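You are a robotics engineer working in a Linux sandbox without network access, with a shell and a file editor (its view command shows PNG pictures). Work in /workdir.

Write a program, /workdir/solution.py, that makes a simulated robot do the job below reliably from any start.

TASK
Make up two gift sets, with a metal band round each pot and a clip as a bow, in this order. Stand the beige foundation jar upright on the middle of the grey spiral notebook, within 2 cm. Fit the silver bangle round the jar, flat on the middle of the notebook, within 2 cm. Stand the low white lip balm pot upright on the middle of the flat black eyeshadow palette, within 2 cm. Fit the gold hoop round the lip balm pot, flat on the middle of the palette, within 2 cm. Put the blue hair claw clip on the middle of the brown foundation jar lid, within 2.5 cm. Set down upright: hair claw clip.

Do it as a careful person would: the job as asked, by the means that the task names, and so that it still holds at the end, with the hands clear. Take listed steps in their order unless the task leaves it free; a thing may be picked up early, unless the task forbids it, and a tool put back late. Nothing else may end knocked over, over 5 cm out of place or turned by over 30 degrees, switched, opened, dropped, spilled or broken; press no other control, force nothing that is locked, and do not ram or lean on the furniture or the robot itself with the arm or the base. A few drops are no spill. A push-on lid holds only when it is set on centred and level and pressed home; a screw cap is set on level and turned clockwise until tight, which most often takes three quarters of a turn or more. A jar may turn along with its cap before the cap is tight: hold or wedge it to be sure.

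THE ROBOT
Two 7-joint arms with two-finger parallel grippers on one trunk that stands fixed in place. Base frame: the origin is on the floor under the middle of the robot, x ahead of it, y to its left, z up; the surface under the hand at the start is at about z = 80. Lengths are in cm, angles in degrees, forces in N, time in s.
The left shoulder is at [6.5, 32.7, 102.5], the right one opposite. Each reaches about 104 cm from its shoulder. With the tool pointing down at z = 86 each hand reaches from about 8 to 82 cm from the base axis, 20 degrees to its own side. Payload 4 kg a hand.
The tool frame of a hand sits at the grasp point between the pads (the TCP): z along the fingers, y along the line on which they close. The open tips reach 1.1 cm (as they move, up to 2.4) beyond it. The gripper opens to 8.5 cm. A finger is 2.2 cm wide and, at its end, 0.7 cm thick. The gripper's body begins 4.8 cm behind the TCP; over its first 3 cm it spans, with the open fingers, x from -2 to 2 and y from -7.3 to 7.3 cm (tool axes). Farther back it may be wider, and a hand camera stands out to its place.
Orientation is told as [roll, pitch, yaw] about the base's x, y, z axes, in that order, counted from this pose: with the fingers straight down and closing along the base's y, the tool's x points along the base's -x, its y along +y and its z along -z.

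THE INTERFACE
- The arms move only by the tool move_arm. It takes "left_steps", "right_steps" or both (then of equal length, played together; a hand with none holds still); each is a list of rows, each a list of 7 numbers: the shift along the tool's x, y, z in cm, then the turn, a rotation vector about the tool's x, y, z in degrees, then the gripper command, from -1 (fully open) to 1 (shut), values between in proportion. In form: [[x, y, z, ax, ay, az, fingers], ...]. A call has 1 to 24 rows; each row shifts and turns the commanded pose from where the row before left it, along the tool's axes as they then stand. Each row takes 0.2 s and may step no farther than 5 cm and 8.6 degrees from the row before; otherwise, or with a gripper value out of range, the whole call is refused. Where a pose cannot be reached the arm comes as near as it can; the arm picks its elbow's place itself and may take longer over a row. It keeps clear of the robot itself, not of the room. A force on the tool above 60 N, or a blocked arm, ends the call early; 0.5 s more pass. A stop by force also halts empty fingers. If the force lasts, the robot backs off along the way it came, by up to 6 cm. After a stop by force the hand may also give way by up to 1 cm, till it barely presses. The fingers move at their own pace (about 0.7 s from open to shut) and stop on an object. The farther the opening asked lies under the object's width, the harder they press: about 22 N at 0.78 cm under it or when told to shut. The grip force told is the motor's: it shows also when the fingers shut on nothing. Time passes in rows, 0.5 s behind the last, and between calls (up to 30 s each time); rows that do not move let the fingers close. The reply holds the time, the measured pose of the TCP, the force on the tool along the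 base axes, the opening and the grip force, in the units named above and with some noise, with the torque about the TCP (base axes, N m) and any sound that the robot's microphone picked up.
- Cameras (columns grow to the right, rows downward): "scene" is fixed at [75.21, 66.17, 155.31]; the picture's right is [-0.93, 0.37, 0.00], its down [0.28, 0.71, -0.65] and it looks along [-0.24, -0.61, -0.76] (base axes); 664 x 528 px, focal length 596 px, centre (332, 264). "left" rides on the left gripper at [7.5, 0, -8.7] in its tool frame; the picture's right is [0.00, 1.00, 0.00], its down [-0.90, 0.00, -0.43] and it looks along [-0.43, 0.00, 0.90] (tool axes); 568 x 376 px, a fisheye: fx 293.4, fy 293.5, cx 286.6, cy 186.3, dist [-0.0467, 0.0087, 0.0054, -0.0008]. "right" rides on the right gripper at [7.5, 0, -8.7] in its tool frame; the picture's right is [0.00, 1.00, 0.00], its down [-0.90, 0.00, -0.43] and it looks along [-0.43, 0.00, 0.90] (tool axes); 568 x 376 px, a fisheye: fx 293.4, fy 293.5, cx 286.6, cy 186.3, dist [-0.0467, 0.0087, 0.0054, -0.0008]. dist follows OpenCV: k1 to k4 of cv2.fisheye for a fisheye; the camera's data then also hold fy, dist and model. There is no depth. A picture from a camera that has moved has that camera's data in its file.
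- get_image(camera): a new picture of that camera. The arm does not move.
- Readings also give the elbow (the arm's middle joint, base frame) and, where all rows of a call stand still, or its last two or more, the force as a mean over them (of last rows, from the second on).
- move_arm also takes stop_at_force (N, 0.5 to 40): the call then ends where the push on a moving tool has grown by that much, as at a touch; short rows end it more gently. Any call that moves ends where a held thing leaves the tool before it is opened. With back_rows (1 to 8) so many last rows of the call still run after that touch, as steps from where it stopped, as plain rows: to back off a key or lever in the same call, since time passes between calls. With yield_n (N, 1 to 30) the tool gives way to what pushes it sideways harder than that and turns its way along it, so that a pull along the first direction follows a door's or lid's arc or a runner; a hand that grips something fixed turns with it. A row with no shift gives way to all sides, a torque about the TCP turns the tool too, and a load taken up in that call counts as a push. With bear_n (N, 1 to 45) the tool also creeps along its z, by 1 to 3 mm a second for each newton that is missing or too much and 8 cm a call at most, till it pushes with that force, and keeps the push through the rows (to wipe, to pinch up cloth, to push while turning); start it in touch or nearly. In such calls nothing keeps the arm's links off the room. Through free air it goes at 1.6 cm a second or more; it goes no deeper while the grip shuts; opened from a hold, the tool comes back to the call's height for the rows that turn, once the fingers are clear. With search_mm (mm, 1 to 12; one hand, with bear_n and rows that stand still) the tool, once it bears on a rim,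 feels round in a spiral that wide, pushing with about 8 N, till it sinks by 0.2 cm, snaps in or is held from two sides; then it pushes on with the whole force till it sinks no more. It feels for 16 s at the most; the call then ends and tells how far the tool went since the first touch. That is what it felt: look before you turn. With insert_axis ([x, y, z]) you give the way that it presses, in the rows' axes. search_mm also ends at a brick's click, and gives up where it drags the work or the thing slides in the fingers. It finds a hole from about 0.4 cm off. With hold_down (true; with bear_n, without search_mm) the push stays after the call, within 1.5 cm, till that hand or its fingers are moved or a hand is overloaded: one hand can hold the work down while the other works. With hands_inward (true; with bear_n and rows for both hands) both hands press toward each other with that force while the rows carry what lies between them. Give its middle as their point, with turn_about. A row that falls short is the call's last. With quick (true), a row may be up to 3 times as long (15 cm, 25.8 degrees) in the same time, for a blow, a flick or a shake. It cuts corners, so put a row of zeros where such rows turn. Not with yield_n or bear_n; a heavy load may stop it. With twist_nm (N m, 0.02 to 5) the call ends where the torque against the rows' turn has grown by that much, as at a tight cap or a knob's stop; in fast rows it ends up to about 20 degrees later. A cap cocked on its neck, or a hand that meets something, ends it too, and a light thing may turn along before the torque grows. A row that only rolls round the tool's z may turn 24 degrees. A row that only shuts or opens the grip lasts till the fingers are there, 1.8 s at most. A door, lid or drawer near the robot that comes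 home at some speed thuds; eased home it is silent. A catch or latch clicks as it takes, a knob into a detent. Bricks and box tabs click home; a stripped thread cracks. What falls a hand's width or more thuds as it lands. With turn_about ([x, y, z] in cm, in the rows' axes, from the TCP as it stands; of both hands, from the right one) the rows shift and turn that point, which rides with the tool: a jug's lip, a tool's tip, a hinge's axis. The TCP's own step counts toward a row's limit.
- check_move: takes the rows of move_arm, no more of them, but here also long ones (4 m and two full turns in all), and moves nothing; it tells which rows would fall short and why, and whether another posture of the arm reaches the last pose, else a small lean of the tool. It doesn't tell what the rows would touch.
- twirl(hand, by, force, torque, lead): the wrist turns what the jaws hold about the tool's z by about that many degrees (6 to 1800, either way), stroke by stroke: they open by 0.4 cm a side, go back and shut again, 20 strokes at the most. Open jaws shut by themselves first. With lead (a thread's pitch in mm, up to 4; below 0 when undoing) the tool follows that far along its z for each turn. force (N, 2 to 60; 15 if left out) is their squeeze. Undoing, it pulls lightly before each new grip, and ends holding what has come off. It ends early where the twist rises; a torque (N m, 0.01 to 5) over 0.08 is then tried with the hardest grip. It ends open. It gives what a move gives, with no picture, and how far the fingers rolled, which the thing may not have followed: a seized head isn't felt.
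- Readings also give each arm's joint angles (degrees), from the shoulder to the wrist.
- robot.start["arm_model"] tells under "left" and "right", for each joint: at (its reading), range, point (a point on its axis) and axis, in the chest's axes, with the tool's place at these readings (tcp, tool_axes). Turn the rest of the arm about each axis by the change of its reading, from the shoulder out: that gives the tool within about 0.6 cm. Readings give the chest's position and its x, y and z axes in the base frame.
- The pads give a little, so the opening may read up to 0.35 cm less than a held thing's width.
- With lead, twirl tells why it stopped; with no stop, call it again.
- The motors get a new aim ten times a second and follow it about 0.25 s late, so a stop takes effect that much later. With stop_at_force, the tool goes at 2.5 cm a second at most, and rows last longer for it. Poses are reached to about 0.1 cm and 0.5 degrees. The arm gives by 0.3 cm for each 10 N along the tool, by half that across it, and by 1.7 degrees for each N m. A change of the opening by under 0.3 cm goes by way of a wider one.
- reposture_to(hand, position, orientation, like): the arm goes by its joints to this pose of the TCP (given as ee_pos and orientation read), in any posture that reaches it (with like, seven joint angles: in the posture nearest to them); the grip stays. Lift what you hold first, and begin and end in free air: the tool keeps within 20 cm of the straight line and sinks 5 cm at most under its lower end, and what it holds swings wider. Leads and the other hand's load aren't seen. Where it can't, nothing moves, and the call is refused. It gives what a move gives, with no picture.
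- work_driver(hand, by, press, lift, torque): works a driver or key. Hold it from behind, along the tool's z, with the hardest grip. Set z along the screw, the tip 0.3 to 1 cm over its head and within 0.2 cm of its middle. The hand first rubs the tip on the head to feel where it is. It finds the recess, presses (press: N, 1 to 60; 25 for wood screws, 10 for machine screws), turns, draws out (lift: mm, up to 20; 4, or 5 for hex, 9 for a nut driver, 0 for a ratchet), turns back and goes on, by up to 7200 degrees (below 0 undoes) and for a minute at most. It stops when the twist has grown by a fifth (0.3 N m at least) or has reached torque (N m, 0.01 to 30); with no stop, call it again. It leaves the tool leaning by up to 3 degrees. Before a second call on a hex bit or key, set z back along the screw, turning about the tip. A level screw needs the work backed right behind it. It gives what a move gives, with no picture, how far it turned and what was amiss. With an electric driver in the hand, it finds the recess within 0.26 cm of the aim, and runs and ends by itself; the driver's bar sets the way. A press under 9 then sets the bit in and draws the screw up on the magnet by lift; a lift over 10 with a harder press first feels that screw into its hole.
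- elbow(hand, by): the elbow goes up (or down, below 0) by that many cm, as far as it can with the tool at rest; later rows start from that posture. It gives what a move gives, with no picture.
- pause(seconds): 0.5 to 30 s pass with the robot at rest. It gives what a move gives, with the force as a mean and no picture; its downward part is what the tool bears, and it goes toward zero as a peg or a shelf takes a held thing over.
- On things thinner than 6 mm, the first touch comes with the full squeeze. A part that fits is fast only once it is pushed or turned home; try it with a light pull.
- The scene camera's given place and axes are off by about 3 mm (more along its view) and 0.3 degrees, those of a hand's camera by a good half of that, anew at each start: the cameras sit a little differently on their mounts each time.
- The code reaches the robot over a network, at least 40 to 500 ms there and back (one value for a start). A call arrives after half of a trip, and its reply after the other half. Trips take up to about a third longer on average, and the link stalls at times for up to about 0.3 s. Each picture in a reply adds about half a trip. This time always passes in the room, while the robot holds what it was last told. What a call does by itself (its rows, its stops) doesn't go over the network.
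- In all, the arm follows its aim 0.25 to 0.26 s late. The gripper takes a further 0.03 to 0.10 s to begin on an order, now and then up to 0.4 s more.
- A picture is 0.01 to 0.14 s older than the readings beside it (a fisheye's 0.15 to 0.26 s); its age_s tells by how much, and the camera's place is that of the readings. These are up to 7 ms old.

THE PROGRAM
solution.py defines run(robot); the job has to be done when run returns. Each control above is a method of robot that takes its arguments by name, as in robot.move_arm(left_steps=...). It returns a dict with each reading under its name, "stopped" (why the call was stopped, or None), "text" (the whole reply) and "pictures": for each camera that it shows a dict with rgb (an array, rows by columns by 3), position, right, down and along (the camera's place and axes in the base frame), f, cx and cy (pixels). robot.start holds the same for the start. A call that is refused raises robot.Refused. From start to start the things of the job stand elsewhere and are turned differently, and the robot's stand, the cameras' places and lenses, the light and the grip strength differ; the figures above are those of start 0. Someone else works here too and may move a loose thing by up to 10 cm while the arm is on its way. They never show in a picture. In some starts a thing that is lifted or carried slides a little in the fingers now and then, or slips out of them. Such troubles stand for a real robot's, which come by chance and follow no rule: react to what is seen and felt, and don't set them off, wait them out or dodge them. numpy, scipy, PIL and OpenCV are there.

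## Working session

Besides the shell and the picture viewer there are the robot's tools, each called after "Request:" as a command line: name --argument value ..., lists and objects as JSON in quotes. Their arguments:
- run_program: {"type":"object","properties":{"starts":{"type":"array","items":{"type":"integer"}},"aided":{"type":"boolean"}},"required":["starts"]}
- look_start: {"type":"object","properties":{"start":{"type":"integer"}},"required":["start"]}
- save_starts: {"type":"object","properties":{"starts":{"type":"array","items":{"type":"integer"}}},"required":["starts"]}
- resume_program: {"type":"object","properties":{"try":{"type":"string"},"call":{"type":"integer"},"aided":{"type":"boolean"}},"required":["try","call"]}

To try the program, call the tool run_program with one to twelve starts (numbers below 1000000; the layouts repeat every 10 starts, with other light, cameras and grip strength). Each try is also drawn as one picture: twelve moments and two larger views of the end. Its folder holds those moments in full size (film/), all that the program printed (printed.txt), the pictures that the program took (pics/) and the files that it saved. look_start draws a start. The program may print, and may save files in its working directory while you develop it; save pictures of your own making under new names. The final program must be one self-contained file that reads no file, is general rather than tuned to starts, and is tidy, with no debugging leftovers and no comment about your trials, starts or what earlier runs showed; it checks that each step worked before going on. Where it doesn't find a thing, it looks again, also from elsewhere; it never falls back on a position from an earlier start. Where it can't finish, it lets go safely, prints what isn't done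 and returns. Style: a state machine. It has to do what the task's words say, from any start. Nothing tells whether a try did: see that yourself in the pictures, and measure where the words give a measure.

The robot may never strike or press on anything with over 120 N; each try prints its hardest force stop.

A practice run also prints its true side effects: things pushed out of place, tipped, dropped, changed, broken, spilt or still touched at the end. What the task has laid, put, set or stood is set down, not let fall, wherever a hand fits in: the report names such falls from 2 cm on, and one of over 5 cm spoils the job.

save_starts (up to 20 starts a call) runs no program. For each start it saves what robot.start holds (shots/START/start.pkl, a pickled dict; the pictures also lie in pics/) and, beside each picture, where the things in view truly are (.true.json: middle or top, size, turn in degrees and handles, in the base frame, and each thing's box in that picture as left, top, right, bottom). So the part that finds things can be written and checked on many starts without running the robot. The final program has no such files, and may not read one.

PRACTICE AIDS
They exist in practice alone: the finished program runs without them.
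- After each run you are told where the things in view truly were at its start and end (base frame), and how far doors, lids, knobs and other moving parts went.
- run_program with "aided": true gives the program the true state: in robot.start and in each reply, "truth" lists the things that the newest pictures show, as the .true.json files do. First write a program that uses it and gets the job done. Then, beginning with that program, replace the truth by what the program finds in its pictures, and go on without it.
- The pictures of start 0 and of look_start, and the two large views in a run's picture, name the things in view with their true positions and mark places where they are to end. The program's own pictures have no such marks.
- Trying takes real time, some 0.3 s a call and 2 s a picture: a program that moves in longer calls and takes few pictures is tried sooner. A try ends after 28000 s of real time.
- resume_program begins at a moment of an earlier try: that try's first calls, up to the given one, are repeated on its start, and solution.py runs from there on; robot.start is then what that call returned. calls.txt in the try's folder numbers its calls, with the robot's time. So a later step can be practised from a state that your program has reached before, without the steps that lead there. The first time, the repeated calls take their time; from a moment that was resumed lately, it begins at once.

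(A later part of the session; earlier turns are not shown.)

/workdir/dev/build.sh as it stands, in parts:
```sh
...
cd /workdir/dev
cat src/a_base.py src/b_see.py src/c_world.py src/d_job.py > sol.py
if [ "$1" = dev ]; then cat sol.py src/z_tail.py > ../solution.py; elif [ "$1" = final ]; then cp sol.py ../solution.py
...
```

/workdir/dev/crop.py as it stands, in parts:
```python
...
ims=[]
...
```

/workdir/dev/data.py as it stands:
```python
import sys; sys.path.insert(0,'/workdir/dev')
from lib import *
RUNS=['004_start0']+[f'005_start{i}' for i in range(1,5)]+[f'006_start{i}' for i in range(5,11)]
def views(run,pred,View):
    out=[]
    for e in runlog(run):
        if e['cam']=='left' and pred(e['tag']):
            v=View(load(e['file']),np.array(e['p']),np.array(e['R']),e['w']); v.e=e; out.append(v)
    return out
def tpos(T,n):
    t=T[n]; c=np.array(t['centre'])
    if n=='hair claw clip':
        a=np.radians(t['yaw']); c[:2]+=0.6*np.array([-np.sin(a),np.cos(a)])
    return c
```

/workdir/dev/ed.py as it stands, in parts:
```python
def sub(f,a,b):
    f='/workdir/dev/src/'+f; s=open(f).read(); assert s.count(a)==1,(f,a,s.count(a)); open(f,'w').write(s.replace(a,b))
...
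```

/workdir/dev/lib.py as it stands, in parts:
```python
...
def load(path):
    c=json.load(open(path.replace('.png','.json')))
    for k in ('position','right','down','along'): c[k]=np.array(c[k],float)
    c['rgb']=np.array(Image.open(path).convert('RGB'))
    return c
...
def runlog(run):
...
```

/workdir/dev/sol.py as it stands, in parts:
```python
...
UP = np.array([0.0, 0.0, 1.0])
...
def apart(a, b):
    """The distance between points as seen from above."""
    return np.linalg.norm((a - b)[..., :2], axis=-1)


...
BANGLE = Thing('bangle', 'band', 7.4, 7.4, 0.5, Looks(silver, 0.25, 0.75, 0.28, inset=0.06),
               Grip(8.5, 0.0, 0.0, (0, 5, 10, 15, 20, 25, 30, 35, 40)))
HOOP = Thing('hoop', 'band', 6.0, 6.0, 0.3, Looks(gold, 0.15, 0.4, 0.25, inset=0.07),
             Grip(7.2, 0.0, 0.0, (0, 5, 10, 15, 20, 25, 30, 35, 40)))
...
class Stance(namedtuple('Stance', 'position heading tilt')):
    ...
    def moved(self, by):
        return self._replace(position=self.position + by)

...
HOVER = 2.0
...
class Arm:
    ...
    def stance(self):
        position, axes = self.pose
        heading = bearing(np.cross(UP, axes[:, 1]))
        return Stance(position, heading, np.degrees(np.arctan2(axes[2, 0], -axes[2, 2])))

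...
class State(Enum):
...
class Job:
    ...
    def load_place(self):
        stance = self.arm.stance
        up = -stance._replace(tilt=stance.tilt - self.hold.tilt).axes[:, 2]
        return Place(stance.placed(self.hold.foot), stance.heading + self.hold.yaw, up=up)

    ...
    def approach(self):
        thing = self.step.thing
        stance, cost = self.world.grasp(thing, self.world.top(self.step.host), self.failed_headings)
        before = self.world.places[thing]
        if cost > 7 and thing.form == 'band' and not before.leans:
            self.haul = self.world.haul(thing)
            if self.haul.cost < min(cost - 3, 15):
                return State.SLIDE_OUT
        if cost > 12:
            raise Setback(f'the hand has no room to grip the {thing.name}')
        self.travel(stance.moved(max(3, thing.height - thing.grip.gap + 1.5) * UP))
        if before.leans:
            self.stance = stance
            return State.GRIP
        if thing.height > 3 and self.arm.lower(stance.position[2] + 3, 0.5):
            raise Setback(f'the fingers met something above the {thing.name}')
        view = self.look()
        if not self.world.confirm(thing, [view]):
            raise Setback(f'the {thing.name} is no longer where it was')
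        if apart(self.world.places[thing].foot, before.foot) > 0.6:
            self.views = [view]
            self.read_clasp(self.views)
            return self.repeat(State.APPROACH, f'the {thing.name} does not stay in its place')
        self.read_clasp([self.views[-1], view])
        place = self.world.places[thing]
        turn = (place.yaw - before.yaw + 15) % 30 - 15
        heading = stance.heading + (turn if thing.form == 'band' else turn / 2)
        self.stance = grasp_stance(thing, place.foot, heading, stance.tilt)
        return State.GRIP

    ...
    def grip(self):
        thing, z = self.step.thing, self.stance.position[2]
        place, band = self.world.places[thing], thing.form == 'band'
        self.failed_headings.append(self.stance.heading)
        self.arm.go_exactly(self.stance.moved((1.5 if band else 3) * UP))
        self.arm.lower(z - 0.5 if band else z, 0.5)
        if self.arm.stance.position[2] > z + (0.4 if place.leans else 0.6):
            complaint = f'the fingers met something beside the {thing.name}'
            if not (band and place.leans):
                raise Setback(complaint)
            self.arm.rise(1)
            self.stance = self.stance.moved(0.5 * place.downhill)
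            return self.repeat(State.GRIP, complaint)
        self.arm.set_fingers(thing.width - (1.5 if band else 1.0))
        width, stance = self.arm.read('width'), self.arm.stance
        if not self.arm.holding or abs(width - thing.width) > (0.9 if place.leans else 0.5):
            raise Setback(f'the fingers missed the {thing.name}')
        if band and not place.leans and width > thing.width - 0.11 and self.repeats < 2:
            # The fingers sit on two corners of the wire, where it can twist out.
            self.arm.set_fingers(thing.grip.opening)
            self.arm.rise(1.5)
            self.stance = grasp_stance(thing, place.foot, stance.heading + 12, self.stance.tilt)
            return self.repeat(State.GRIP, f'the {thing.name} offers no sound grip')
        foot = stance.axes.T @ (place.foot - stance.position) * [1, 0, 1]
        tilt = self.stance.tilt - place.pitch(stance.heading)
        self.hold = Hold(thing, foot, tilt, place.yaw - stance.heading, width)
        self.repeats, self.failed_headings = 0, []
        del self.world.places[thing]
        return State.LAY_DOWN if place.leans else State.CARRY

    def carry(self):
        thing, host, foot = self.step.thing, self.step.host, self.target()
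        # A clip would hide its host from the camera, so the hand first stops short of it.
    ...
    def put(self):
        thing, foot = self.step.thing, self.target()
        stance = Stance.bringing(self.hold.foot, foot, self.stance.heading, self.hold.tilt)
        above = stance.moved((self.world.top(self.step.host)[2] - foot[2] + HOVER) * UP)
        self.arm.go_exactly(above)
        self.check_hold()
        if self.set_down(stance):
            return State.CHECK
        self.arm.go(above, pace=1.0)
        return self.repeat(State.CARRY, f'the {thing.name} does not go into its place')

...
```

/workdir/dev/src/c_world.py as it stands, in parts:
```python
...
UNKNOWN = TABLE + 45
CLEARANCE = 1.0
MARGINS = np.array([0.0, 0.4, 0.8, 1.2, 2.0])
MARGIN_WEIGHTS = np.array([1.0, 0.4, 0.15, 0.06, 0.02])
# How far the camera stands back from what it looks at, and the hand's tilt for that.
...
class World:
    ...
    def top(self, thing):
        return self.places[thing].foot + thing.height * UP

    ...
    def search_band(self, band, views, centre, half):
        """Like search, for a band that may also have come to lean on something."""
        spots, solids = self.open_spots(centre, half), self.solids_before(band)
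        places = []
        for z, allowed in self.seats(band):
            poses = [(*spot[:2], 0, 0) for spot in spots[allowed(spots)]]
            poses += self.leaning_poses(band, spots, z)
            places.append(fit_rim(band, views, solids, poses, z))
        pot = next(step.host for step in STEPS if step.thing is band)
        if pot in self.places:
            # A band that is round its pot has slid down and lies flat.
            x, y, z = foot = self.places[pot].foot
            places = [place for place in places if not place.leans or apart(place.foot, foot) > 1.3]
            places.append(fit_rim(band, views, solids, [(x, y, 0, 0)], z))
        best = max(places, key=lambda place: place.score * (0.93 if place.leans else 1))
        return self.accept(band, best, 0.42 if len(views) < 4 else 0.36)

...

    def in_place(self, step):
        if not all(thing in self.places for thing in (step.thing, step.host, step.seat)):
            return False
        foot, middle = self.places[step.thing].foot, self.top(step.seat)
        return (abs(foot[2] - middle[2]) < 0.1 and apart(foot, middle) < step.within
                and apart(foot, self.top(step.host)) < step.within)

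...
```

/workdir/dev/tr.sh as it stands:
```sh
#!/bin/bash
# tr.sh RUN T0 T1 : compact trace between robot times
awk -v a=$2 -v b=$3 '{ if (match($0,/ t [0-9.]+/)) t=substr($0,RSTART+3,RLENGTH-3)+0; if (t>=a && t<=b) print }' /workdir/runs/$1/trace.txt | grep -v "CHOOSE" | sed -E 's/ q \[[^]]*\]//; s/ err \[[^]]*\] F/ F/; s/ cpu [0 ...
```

```bash
cd /workdir/dev; ./tr.sh 024_start125 348 373 150 | grep -v "pic"; echo; ./tr.sh 024_start126 130 560 130 | grep -v "^  mv\|pic\|notebook\|jar OK" | head -90
```

```text
  mv 17  t 348.3 [49.57, -1.55, 88.8] h-111 t40 F [0.6, -0.9, -0.6] w 8.54 0.2  
  mv 2  t 349.4 [49.64, -1.57, 85.69] h-111 t40 F [-0.6, -0.7, -0.2] w 8.54 0.1  
== GRIP bangle t 350.6
  mv 2  t 352.2 [49.66, -1.57, 84.2] h-103 t40 F [0.7, 0.1, -0.7] w 8.54 0.1  
  mv 5 s3 t 354.1 [49.63, -1.58, 82.6] h-103 t40 F [0.6, -0.1, 0.4] w 8.54 0.1 STOP5 the force on the tool changed by as much as was asked; the comman
  mv 1  t 355.4 [49.57, -1.54, 82.97] h-103 t40 F [-0.4, 1.1, 6.4] w 7.32 31.6  
  mv 1  t 357.0 [49.56, -1.52, 82.96] h-103 t40 F [-0.2, 0.5, 0.6] w 8.52 0.0  
  mv 2  t 358.1 [49.55, -1.53, 84.45] h-103 t40 F [0.2, 0.6, 0.6] w 8.52 0.0  
== GRIP bangle t 358.1
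  mv 2  t 359.5 [49.7, -1.6, 84.19] h-92 t40 F [-0.4, 0.5, 0.2] w 8.52 0.1  
  mv 4 s3 t 361.2 [49.73, -1.46, 82.63] h-92 t40 F [0.9, 1.3, 0.9] w 8.52 0.6 STOP4 the force on the tool changed by as much as was asked; the command
  mv 1  t 362.3 [49.64, -1.59, 82.97] h-92 t40 F [-2.0, 0.4, 6.6] w 7.31 31.8  
  mv 1  t 363.9 [49.62, -1.58, 82.98] h-92 t40 F [0.3, -0.5, -0.6] w 8.5 0.1  
  mv 2  t 365.0 [49.54, -1.66, 84.47] h-92 t40 F [0.3, 0.3, 0.3] w 8.5 0.0  
== GRIP bangle t 365.0
  mv 2  t 366.1 [49.56, -1.58, 84.12] h-79 t40 F [0.2, -1.0, -0.3] w 8.5 0.2  
  mv 5 s3 t 367.9 [49.61, -1.53, 82.63] h-79 t40 F [-0.3, 0.5, 1.2] w 8.5 0.1 STOP5 the force on the tool changed by as much as was asked; the command
  mv 1  t 369.0 [49.6, -1.52, 83.01] h-79 t40 F [-0.7, 2.0, 7.6] w 7.24 31.4  
== CARRY bangle t 369.0
  mv 7  t 371.8 [49.5, -1.61, 89.37] h-79 t40 F [0.1, -0.8, 1.2] w 5.91 0.0 STOP7 the held thing left the tool; the commanded pose is now the measured
!! Setback in CARRY: STOP7 the held thing left the tool; the commanded pose is now the measured one
== RECOVER bangle t 371.8

  see bangle OK 0.67 [64.29, 10.36, 80.0] yaw 0 lean 0 
== APPROACH bangle t 132.7
  grasp bangle [64.29, 10.36, 81.08] h-21 t0 cost 0.02 yaw 354
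!! Setback in APPROACH: the bangle is no longer where it was
== RECOVER bangle t 138.8
== FIND bangle t 142.6
  see bangle OK 0.73 [64.75, 0.56, 80.0] yaw 0 lean 0 
== APPROACH bangle t 164.3
  grasp bangle [64.75, 0.56, 81.08] h35 t0 cost 0.22 yaw 350
  see bangle OK 0.54 [64.7, 0.41, 80.0] yaw 350 lean 0 
== GRIP bangle t 187.3
== CARRY bangle t 191.7
== AIM bangle t 197.4
  band [-0.24, -0.2, 1.57] tilt 0.0 true 
== PUT bangle t 198.6
!! Setback in PUT: STOP1 the held thing left the tool; the commanded pose is now the measured one
== RECOVER bangle t 205.6
== FIND bangle t 208.9
  see bangle OK 0.53 [53.07, -8.51, 81.1] yaw 0 lean 0 
== APPROACH bangle t 227.9
  grasp bangle [53.21, -8.2, 82.64] h-115 t40 cost 1.81 yaw 140
  see bangle OK 0.32 [53.52, -8.26, 81.1] yaw 140 lean 0 
== GRIP bangle t 248.8
== CARRY bangle t 253.4
!! Setback in CARRY: STOP4 the held thing left the tool; the commanded pose is now the measured one
== RECOVER bangle t 255.6
== FIND bangle t 259.1
  see bangle OK 0.43 [53.29, -8.7, 81.1] yaw 0 lean 0 
== APPROACH bangle t 282.8
  grasp bangle [53.32, -8.65, 82.27] h67 t5 cost 1.96 yaw 142
== GRIP bangle t 302.4
== GRIP bangle t 309.6
== GRIP bangle t 316.3
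== CARRY bangle t 320.4
== AIM bangle t 325.7
  band [-0.93, -0.1, 1.57] tilt 5.0 true 
== PUT bangle t 326.9
== CHECK bangle t 336.7
  see bangle OK 0.31 [52.8, -8.74, 81.1] yaw 125 lean 0 
== FIND lip balm pot t 343.0
== APPROACH lip balm pot t 364.3
  grasp lip balm pot [67.79, 33.82, 82.74] h-90 t38 cost 0.42 yaw 0
  see lip balm pot OK 0.38 [68.09, 33.26, 80.0] yaw 0 lean 0 
== GRIP lip balm pot t 374.1
== CARRY lip balm pot t 378.7
== AIM lip balm pot t 386.6
  see eyeshadow palette OK 0.49 [51.91, 19.18, 80.0] yaw 130 lean 0 
== PUT lip balm pot t 387.8
== CHECK lip balm pot t 395.4
  see lip balm pot OK 0.59 [51.87, 19.18, 81.5] yaw -2 lean 0 
  see eyeshadow palette OK 0.66 [51.71, 19.03, 80.0] yaw 131 lean 0 
== FIND hoop t 401.0
  see hoop OK 0.72 [74.44, 0.96, 80.0] yaw 0 lean 0 
== APPROACH hoop t 410.8
  grasp hoop [74.29, 1.16, 81.9] h-53 t30 cost 0.71 yaw 172
  see hoop OK 0.75 [74.39, 0.96, 80.0] yaw 172 lean 0 
== GRIP hoop t 415.8
== CARRY hoop t 420.4
!! Setback in CARRY: STOP17 the held thing left the tool; the commanded pose is now the measured one
== RECOVER hoop t 427.5
== FIND hoop t 430.2
  see eyeshadow palette OK 0.51 [51.56, 18.98, 80.0] yaw 130 lean 0 
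  see lip balm pot OK 0.53 [51.82, 19.13, 81.5] yaw -2 lean 0 
  see hoop OK 0.54 [56.89, 15.76, 81.09] yaw 0 lean 22 
== APPROACH hoop t 452.0
  grasp hoop [57.26, 15.61, 81.68] h-19 t10 cost 0.56 yaw 0
== GRIP hoop t 469.9
== LAY_DOWN hoop t 474.2
== FIND hoop t 490.8
  see eyeshadow palette OK 0.54 [51.71, 18.78, 80.0] yaw 132 lean 0 
  see hoop OK 0.69 [60.57, 11.83, 80.0] yaw 0 lean 0 
== APPROACH hoop t 511.2
  grasp hoop [60.57, 11.83, 81.55] h-35 t0 cost 0.08 yaw 70
  see hoop OK 0.61 [60.52, 11.83, 80.0] yaw 70 lean 0 
== GRIP hoop t 530.6
== CARRY hoop t 535.1
== AIM hoop t 540.2
  band [-0.24, -0.15, 1.93] tilt 0.0 true 
  see lip balm pot OK 0.57 [51.62, 19.13, 81.5] yaw -2 lean 0 
== PUT hoop t 541.5
== CHECK hoop t 549.5
  see hoop OK 0.50 [51.85, 19.02, 81.5] yaw 69 lean 0 
  see lip balm pot OK 0.60 [52.02, 18.88, 81.5] yaw -2 lean 0 
  see eyeshadow palette OK 0.73 [51.56, 18.93, 80.0] yaw 131 lean 0 
== FIND hair claw clip t 554.4
```

```bash
cd /workdir/dev; cat crop.py | head -20; python3 - <<'E'
from h import *
L=runlog('024_start125'); ims=[load(L[k]['file'])['rgb'] for k in (14,15,18,30)]
Image.fromarray(np.vstack([np.hstack(ims[:2]),np.hstack(ims[2:])])).save('/workdir/v/a.png')
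E
```

```text
# crop.py RUN:name:k,k,k ...  crops round the true place of a thing
from t14 import *
ims=[]
for a in sys.argv[1:]:
    r,n,ks=a.split(':'); ks=[int(k) for k in ks.split(',')]; L=runlog(r); th=[t for t in THINGS if n in t.name][0]
    for k in ks:
        t=truth_in(L,[k]+ks,th); v=view_of(L[k]); c=np.array(t['centre']); p=v.pixel(c); rgb=np.asarray(load(L[k]['file'])['rgb'])
        s=int(min(300,14*v.focal[0]/np.linalg.norm(v.origin-c)))
        ims.append(cv2.resize(cv2.getRectSubPix(rgb,(s,s),(float(p[0]),float(p[1]))),(300,300),interpolation=cv2.INTER_CUBIC))
while len(ims)%4: ims.append(0*ims[0])
Image.fromarray(np.vstack([np.hstack(ims[i:i+4]) for i in range(0,len(ims),4)])).save('/workdir/v/a.png')
```

View /workdir/v/a.png

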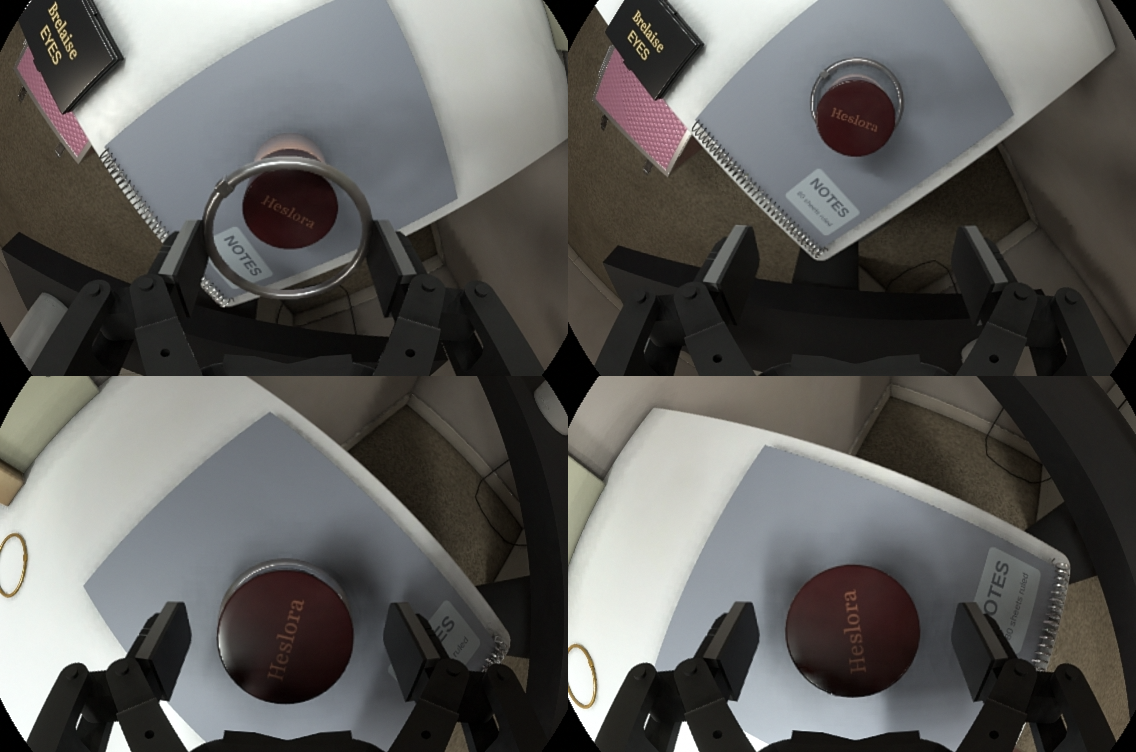

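```bash
cd /workdir/dev; ./tr.sh 024_start126 298 337 140 | grep -v "pic"; echo; ./tr.sh 024_start123 222 330 150 | grep -v "^  mv [0-9]*  t\|pic" | head -60
```

```text
  mv 14  t 298.6 [53.04, -8.64, 88.07] h67 t5 F [-0.6, 0.2, 0.1] w 8.53 0.1  
  mv 2  t 299.7 [53.11, -8.75, 85.08] h67 t5 F [-0.3, 0.2, -0.4] w 8.53 0.1  
== GRIP bangle t 302.4
  mv 2  t 304.0 [53.09, -8.64, 83.53] h67 t5 F [-0.7, 0.2, 0.0] w 8.53 0.0  
  mv 4 s3 t 305.7 [53.13, -8.7, 82.35] h67 t5 F [-0.6, -0.2, 0.4] w 8.53 0.0 STOP4 the force on the tool changed by as much as was asked; th
  mv 1  t 306.9 [53.17, -8.75, 82.68] h67 t5 F [-1.3, -0.6, 4.8] w 7.36 21.9  
  mv 1  t 308.5 [53.15, -8.74, 82.68] h67 t5 F [1.5, 0.4, 0.4] w 8.52 0.0  
  mv 2  t 309.6 [53.22, -8.72, 84.23] h67 t5 F [-0.1, 0.0, -0.5] w 8.52 0.1  
== GRIP bangle t 309.6
  mv 2  t 310.7 [53.39, -8.59, 83.82] h79 t5 F [-0.6, -0.3, 0.3] w 8.52 0.1  
  mv 4 s3 t 312.4 [53.42, -8.62, 82.36] h79 t5 F [-0.5, -0.4, 0.7] w 8.52 0.0 STOP4 the force on the tool changed by as much as was asked; t
  mv 1  t 313.7 [53.36, -8.64, 82.68] h79 t5 F [-0.3, -0.6, 5.2] w 7.44 22.1  
  mv 1  t 315.2 [53.35, -8.63, 82.68] h79 t5 F [0.4, 0.2, -0.5] w 8.5 0.1  
  mv 2  t 316.3 [53.23, -8.61, 84.16] h79 t5 F [-0.6, 0.0, -0.4] w 8.5 0.0  
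== GRIP bangle t 316.3
  mv 2  t 317.5 [53.3, -8.61, 83.7] h91 t5 F [0.8, -0.4, -0.5] w 8.5 0.0  
  mv 4 s3 t 319.1 [53.17, -8.68, 82.36] h91 t5 F [-0.3, 0.0, 0.3] w 8.5 0.1 STOP4 the force on the tool changed by as much as was asked; the
  mv 1  t 320.4 [53.13, -8.82, 82.74] h91 t5 F [-1.0, -0.9, 6.5] w 7.22 21.9  
== CARRY bangle t 320.4
  mv 7  t 323.1 [53.27, -8.71, 90.12] h91 t5 F [0.6, 0.6, -0.5] w 7.22 22.1  
  mv 4  t 324.8 [53.3, -8.37, 90.16] h74 t5 F [0.6, 0.3, -0.8] w 7.22 21.5  
  mv 1  t 325.7 [53.28, -8.34, 90.79] h74 t5 F [0.6, 0.6, -0.1] w 7.22 22.2  
== AIM bangle t 325.7
  band [-0.93, -0.1, 1.57] tilt 5.0 true 
  see foundation jar OK 0.88 [52.99, -8.88, 81.1] yaw -46 lean 0 
== PUT bangle t 326.9
  mv 1  t 329.3 [53.44, -8.15, 90.76] h74 t5 F [0.2, 0.4, 0.2] w 7.22 22.0  
  mv 15 s3 t 332.9 [53.35, -8.09, 83.72] h74 t5 F [-0.4, -0.9, -0.5] w 7.22 21.5  
  mv 3 s3 t 334.3 [53.37, -8.07, 82.96] h74 t5 F [0.8, 0.5, 0.4] w 7.22 21.7  
  mv 1  t 335.4 [53.37, -8.06, 82.98] h74 t5 F [0.1, 0.6, -0.4] w 8.53 0.1  
  mv 3  t 336.7 [53.43, -7.97, 86.11] h74 t5 F [0.1, -0.1, 0.2] w 8.53 0.0  
== CHECK bangle t 336.7

!! Setback in APPROACH: the hoop is no longer where it was
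== RECOVER hoop t 223.8
== FIND hoop t 227.3
  see hoop OK 0.77 [83.43, -1.12, 80.0] yaw 0 lean 0 
== APPROACH hoop t 245.8
  grasp hoop [82.84, -1.05, 81.9] h-7 t40 cost 8.10 yaw 98
== SLIDE_OUT hoop t 245.8
  mv 10 s3 t 271.2 [82.28, -1.03, 82.57] h-9 t40 F [-0.4, 0.8, 1.1] w 0.58 0.1 STOP10 the force on the tool changed by as much as was asked; the comma
  mv 11 {'stop_at_force': 8} t 274.1 [77.97, -0.9, 82.84] h-9 t40 F [-0.4, -0.3, 0.5] w 0.58 0.0 STOP11 the force on the tool changed by as much as wa
!! Setback in SLIDE_OUT: STOP11 the force on the tool changed by as much as was asked; the commanded pose now lies on the row's line, as far along as 
== RECOVER hoop t 274.1
== FIND hoop t 277.4
  see hoop OK 0.80 [81.14, -1.3, 80.0] yaw 0 lean 0 
== APPROACH hoop t 294.4
  grasp hoop [80.78, -1.09, 81.9] h-31 t35 cost 0.75 yaw 14
  see hoop OK 0.69 [81.09, -1.35, 80.0] yaw 14 lean 0 
== GRIP hoop t 310.5
  mv 4 s3 t 313.8 [80.84, -1.17, 81.9] h-31 t35 F [-0.4, -0.4, 1.2] w 7.2 0.2 STOP4 the force on the tool changed by as much as was asked; the command
== CARRY hoop t 314.9
!! Setback in CARRY: STOP12 the held thing left the tool; the commanded pose is now the measured one
== RECOVER hoop t 320.3
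== FIND hoop t 323.6
```

```bash
cd /workdir/dev; cat src/z_drop.py plan2.py plan1.py
```

```text
# ======================= deliberate drops, to exercise the recovery (development only)
_DROP = {}
_play = Arm.play
def _drop_play(self, poses, pace, **k):
    j = _S['job']
    if not (j and j.hold and not k and _S['state'] in ('carry', 'put') and _DROP.get(j.hold.thing)):
        return _play(self, poses, pace, **k)
    th = j.hold.thing; d, zmin = _DROP[th][0]
    if len(poses) == 1:
        n = max(1, int(np.ceil(np.linalg.norm(poses[0][0] - self.aim[0]) / pace)))
        poses = [(self.aim[0] + (poses[0][0] - self.aim[0]) * (i + 1) / n, poses[0][1]) for i in range(n)]
    feet = [p + R @ j.hold.foot for p, R in poses]
    idx = [i for i, f in enumerate(feet) if apart(f, j.target()) < d and f[2] > zmin]
    if not idx:
        return _play(self, poses, pace)
    i = idx[0]; _DROP[th].pop(0); rows = []; keep = self.opening
    def fake(r, aim, **k): rows.extend(r); self.aim = aim
    self.send = fake
    if i: _play(self, poses[:i], pace)
    self.opening = th.width + 0.5
    _play(self, [poses[i]], pace)
    del self.send
    rows = rows + [self.row()] * 3
    while len(rows) > 24:
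        part = rows[:-8][:24]; self.readings = self.robot.move_arm(left_steps=part); rows = rows[len(part):]
    self.readings = self.robot.move_arm(left_steps=rows); self.opening = min(keep, 3.0); self.readings = self.robot.move_arm(left_steps=[self.row()]); self.aim = self.pose
    _tr('  DROP', th.name, 'd %.1f' % apart(feet[i], j.target()), 'z %.1f' % feet[i][2])
    return 'test drop'
Arm.play = _drop_play
_run = run
def run(robot):
    rng = np.random.default_rng(int(abs(robot.start['left_force'][0]) * 1000 + robot.start['pictures']['left']['rgb'][::40, ::40].sum()))
    _DROP.update(PLAN(rng))
    _run(robot)
def PLAN(r):
    return {JAR: [(r.uniform(14, 32), 0)], POT: [(r.uniform(3, 12), 0)],
            BANGLE: [(r.uniform(3, 7), 0), (r.uniform(0.5, 4), 88)], HOOP: [(r.uniform(3, 7), 0), (r.uniform(0.5, 3), 85)],
            CLIP: [(r.uniform(7, 20), 0)]}
Job.MOST_TRIES = 8
Job.MOST_TRIES = 4
def PLAN(r):
    return {JAR: [(r.uniform(9, 32), 0)], POT: [(r.uniform(3, 12), 0)],
            BANGLE: [(r.uniform(3, 7), 0), (r.uniform(2, 6), 0)], HOOP: [(r.uniform(4, 8), 0), (r.uniform(2, 6), 0)],
            CLIP: [(r.uniform(7, 20), 0), (r.uniform(3, 6), 86)]}
```

```bash
cd /workdir/dev; cp -r src src_v7; cat > e38.py <<'E'
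from ed import *
sub('c_world.py',"""    def in_place(self, step):
        if not all(""","""    def encircles(self, step):
        \"\"\"Whether the step's thing is a band that lies round its pot.\"\"\"
        thing, host = self.places[step.thing], self.places[step.host]
        return step.thing.form == 'band' and apart(thing.foot, host.foot) < ROUND_POT

    def in_place(self, step):
        if not all(""")
sub('c_world.py',"""            places = [place for place in places if not place.leans or apart(place.foot, foot) > 1.3]
""","""            places = [place for place in places
                      if not place.leans or apart(place.foot, foot) > ROUND_POT]
""")
sub('c_world.py',"""CLEARANCE = 1.0
""","""CLEARANCE = 1.0
ROUND_POT = 1.3
""")
sub('d_job.py',"""        if before.leans:
            self.stance = stance
""","""        if before.leans or self.world.encircles(self.step):
            # From so close by, the camera would not show it well.
            self.stance = stance
""")
sub('d_job.py',"""        self.repeats, self.failed_headings = 0, []
        del self.world.places[thing]
        return State.LAY_DOWN if place.leans else State.CARRY
""","""        self.repeats, self.failed_headings = 0, []
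        # A band that has fallen round its pot has only to be lifted a little and set down by hand.
        onward = State.PUT if self.world.encircles(self.step) else State.CARRY
        del self.world.places[thing]
        return State.LAY_DOWN if place.leans else onward
""")
sub('d_job.py',"""        above = stance.moved((self.world.top(self.step.host)[2] - foot[2] + HOVER) * UP)
""","""        top = self.world.top(self.step.host)[2]
        above = stance.moved((HOVER + (top - foot[2]) * (self.load_place().foot[2] > top)) * UP)
""")
sub('d_job.py',"MOST_TRIES = 8\n    MOST_SETBACKS = 25","MOST_TRIES = 12\n    MOST_SETBACKS = 35")
E
python3 e38.py; cat > plan4.py <<'E'
def PLAN(r):
    return {BANGLE: [(r.uniform(0.3, 0.6), 88)], HOOP: [(r.uniform(0.3, 0.6), 85)]}
E
./build.sh drop plan4.py; awk 'length>100' sol.py | wc -l
```

```text
0
```

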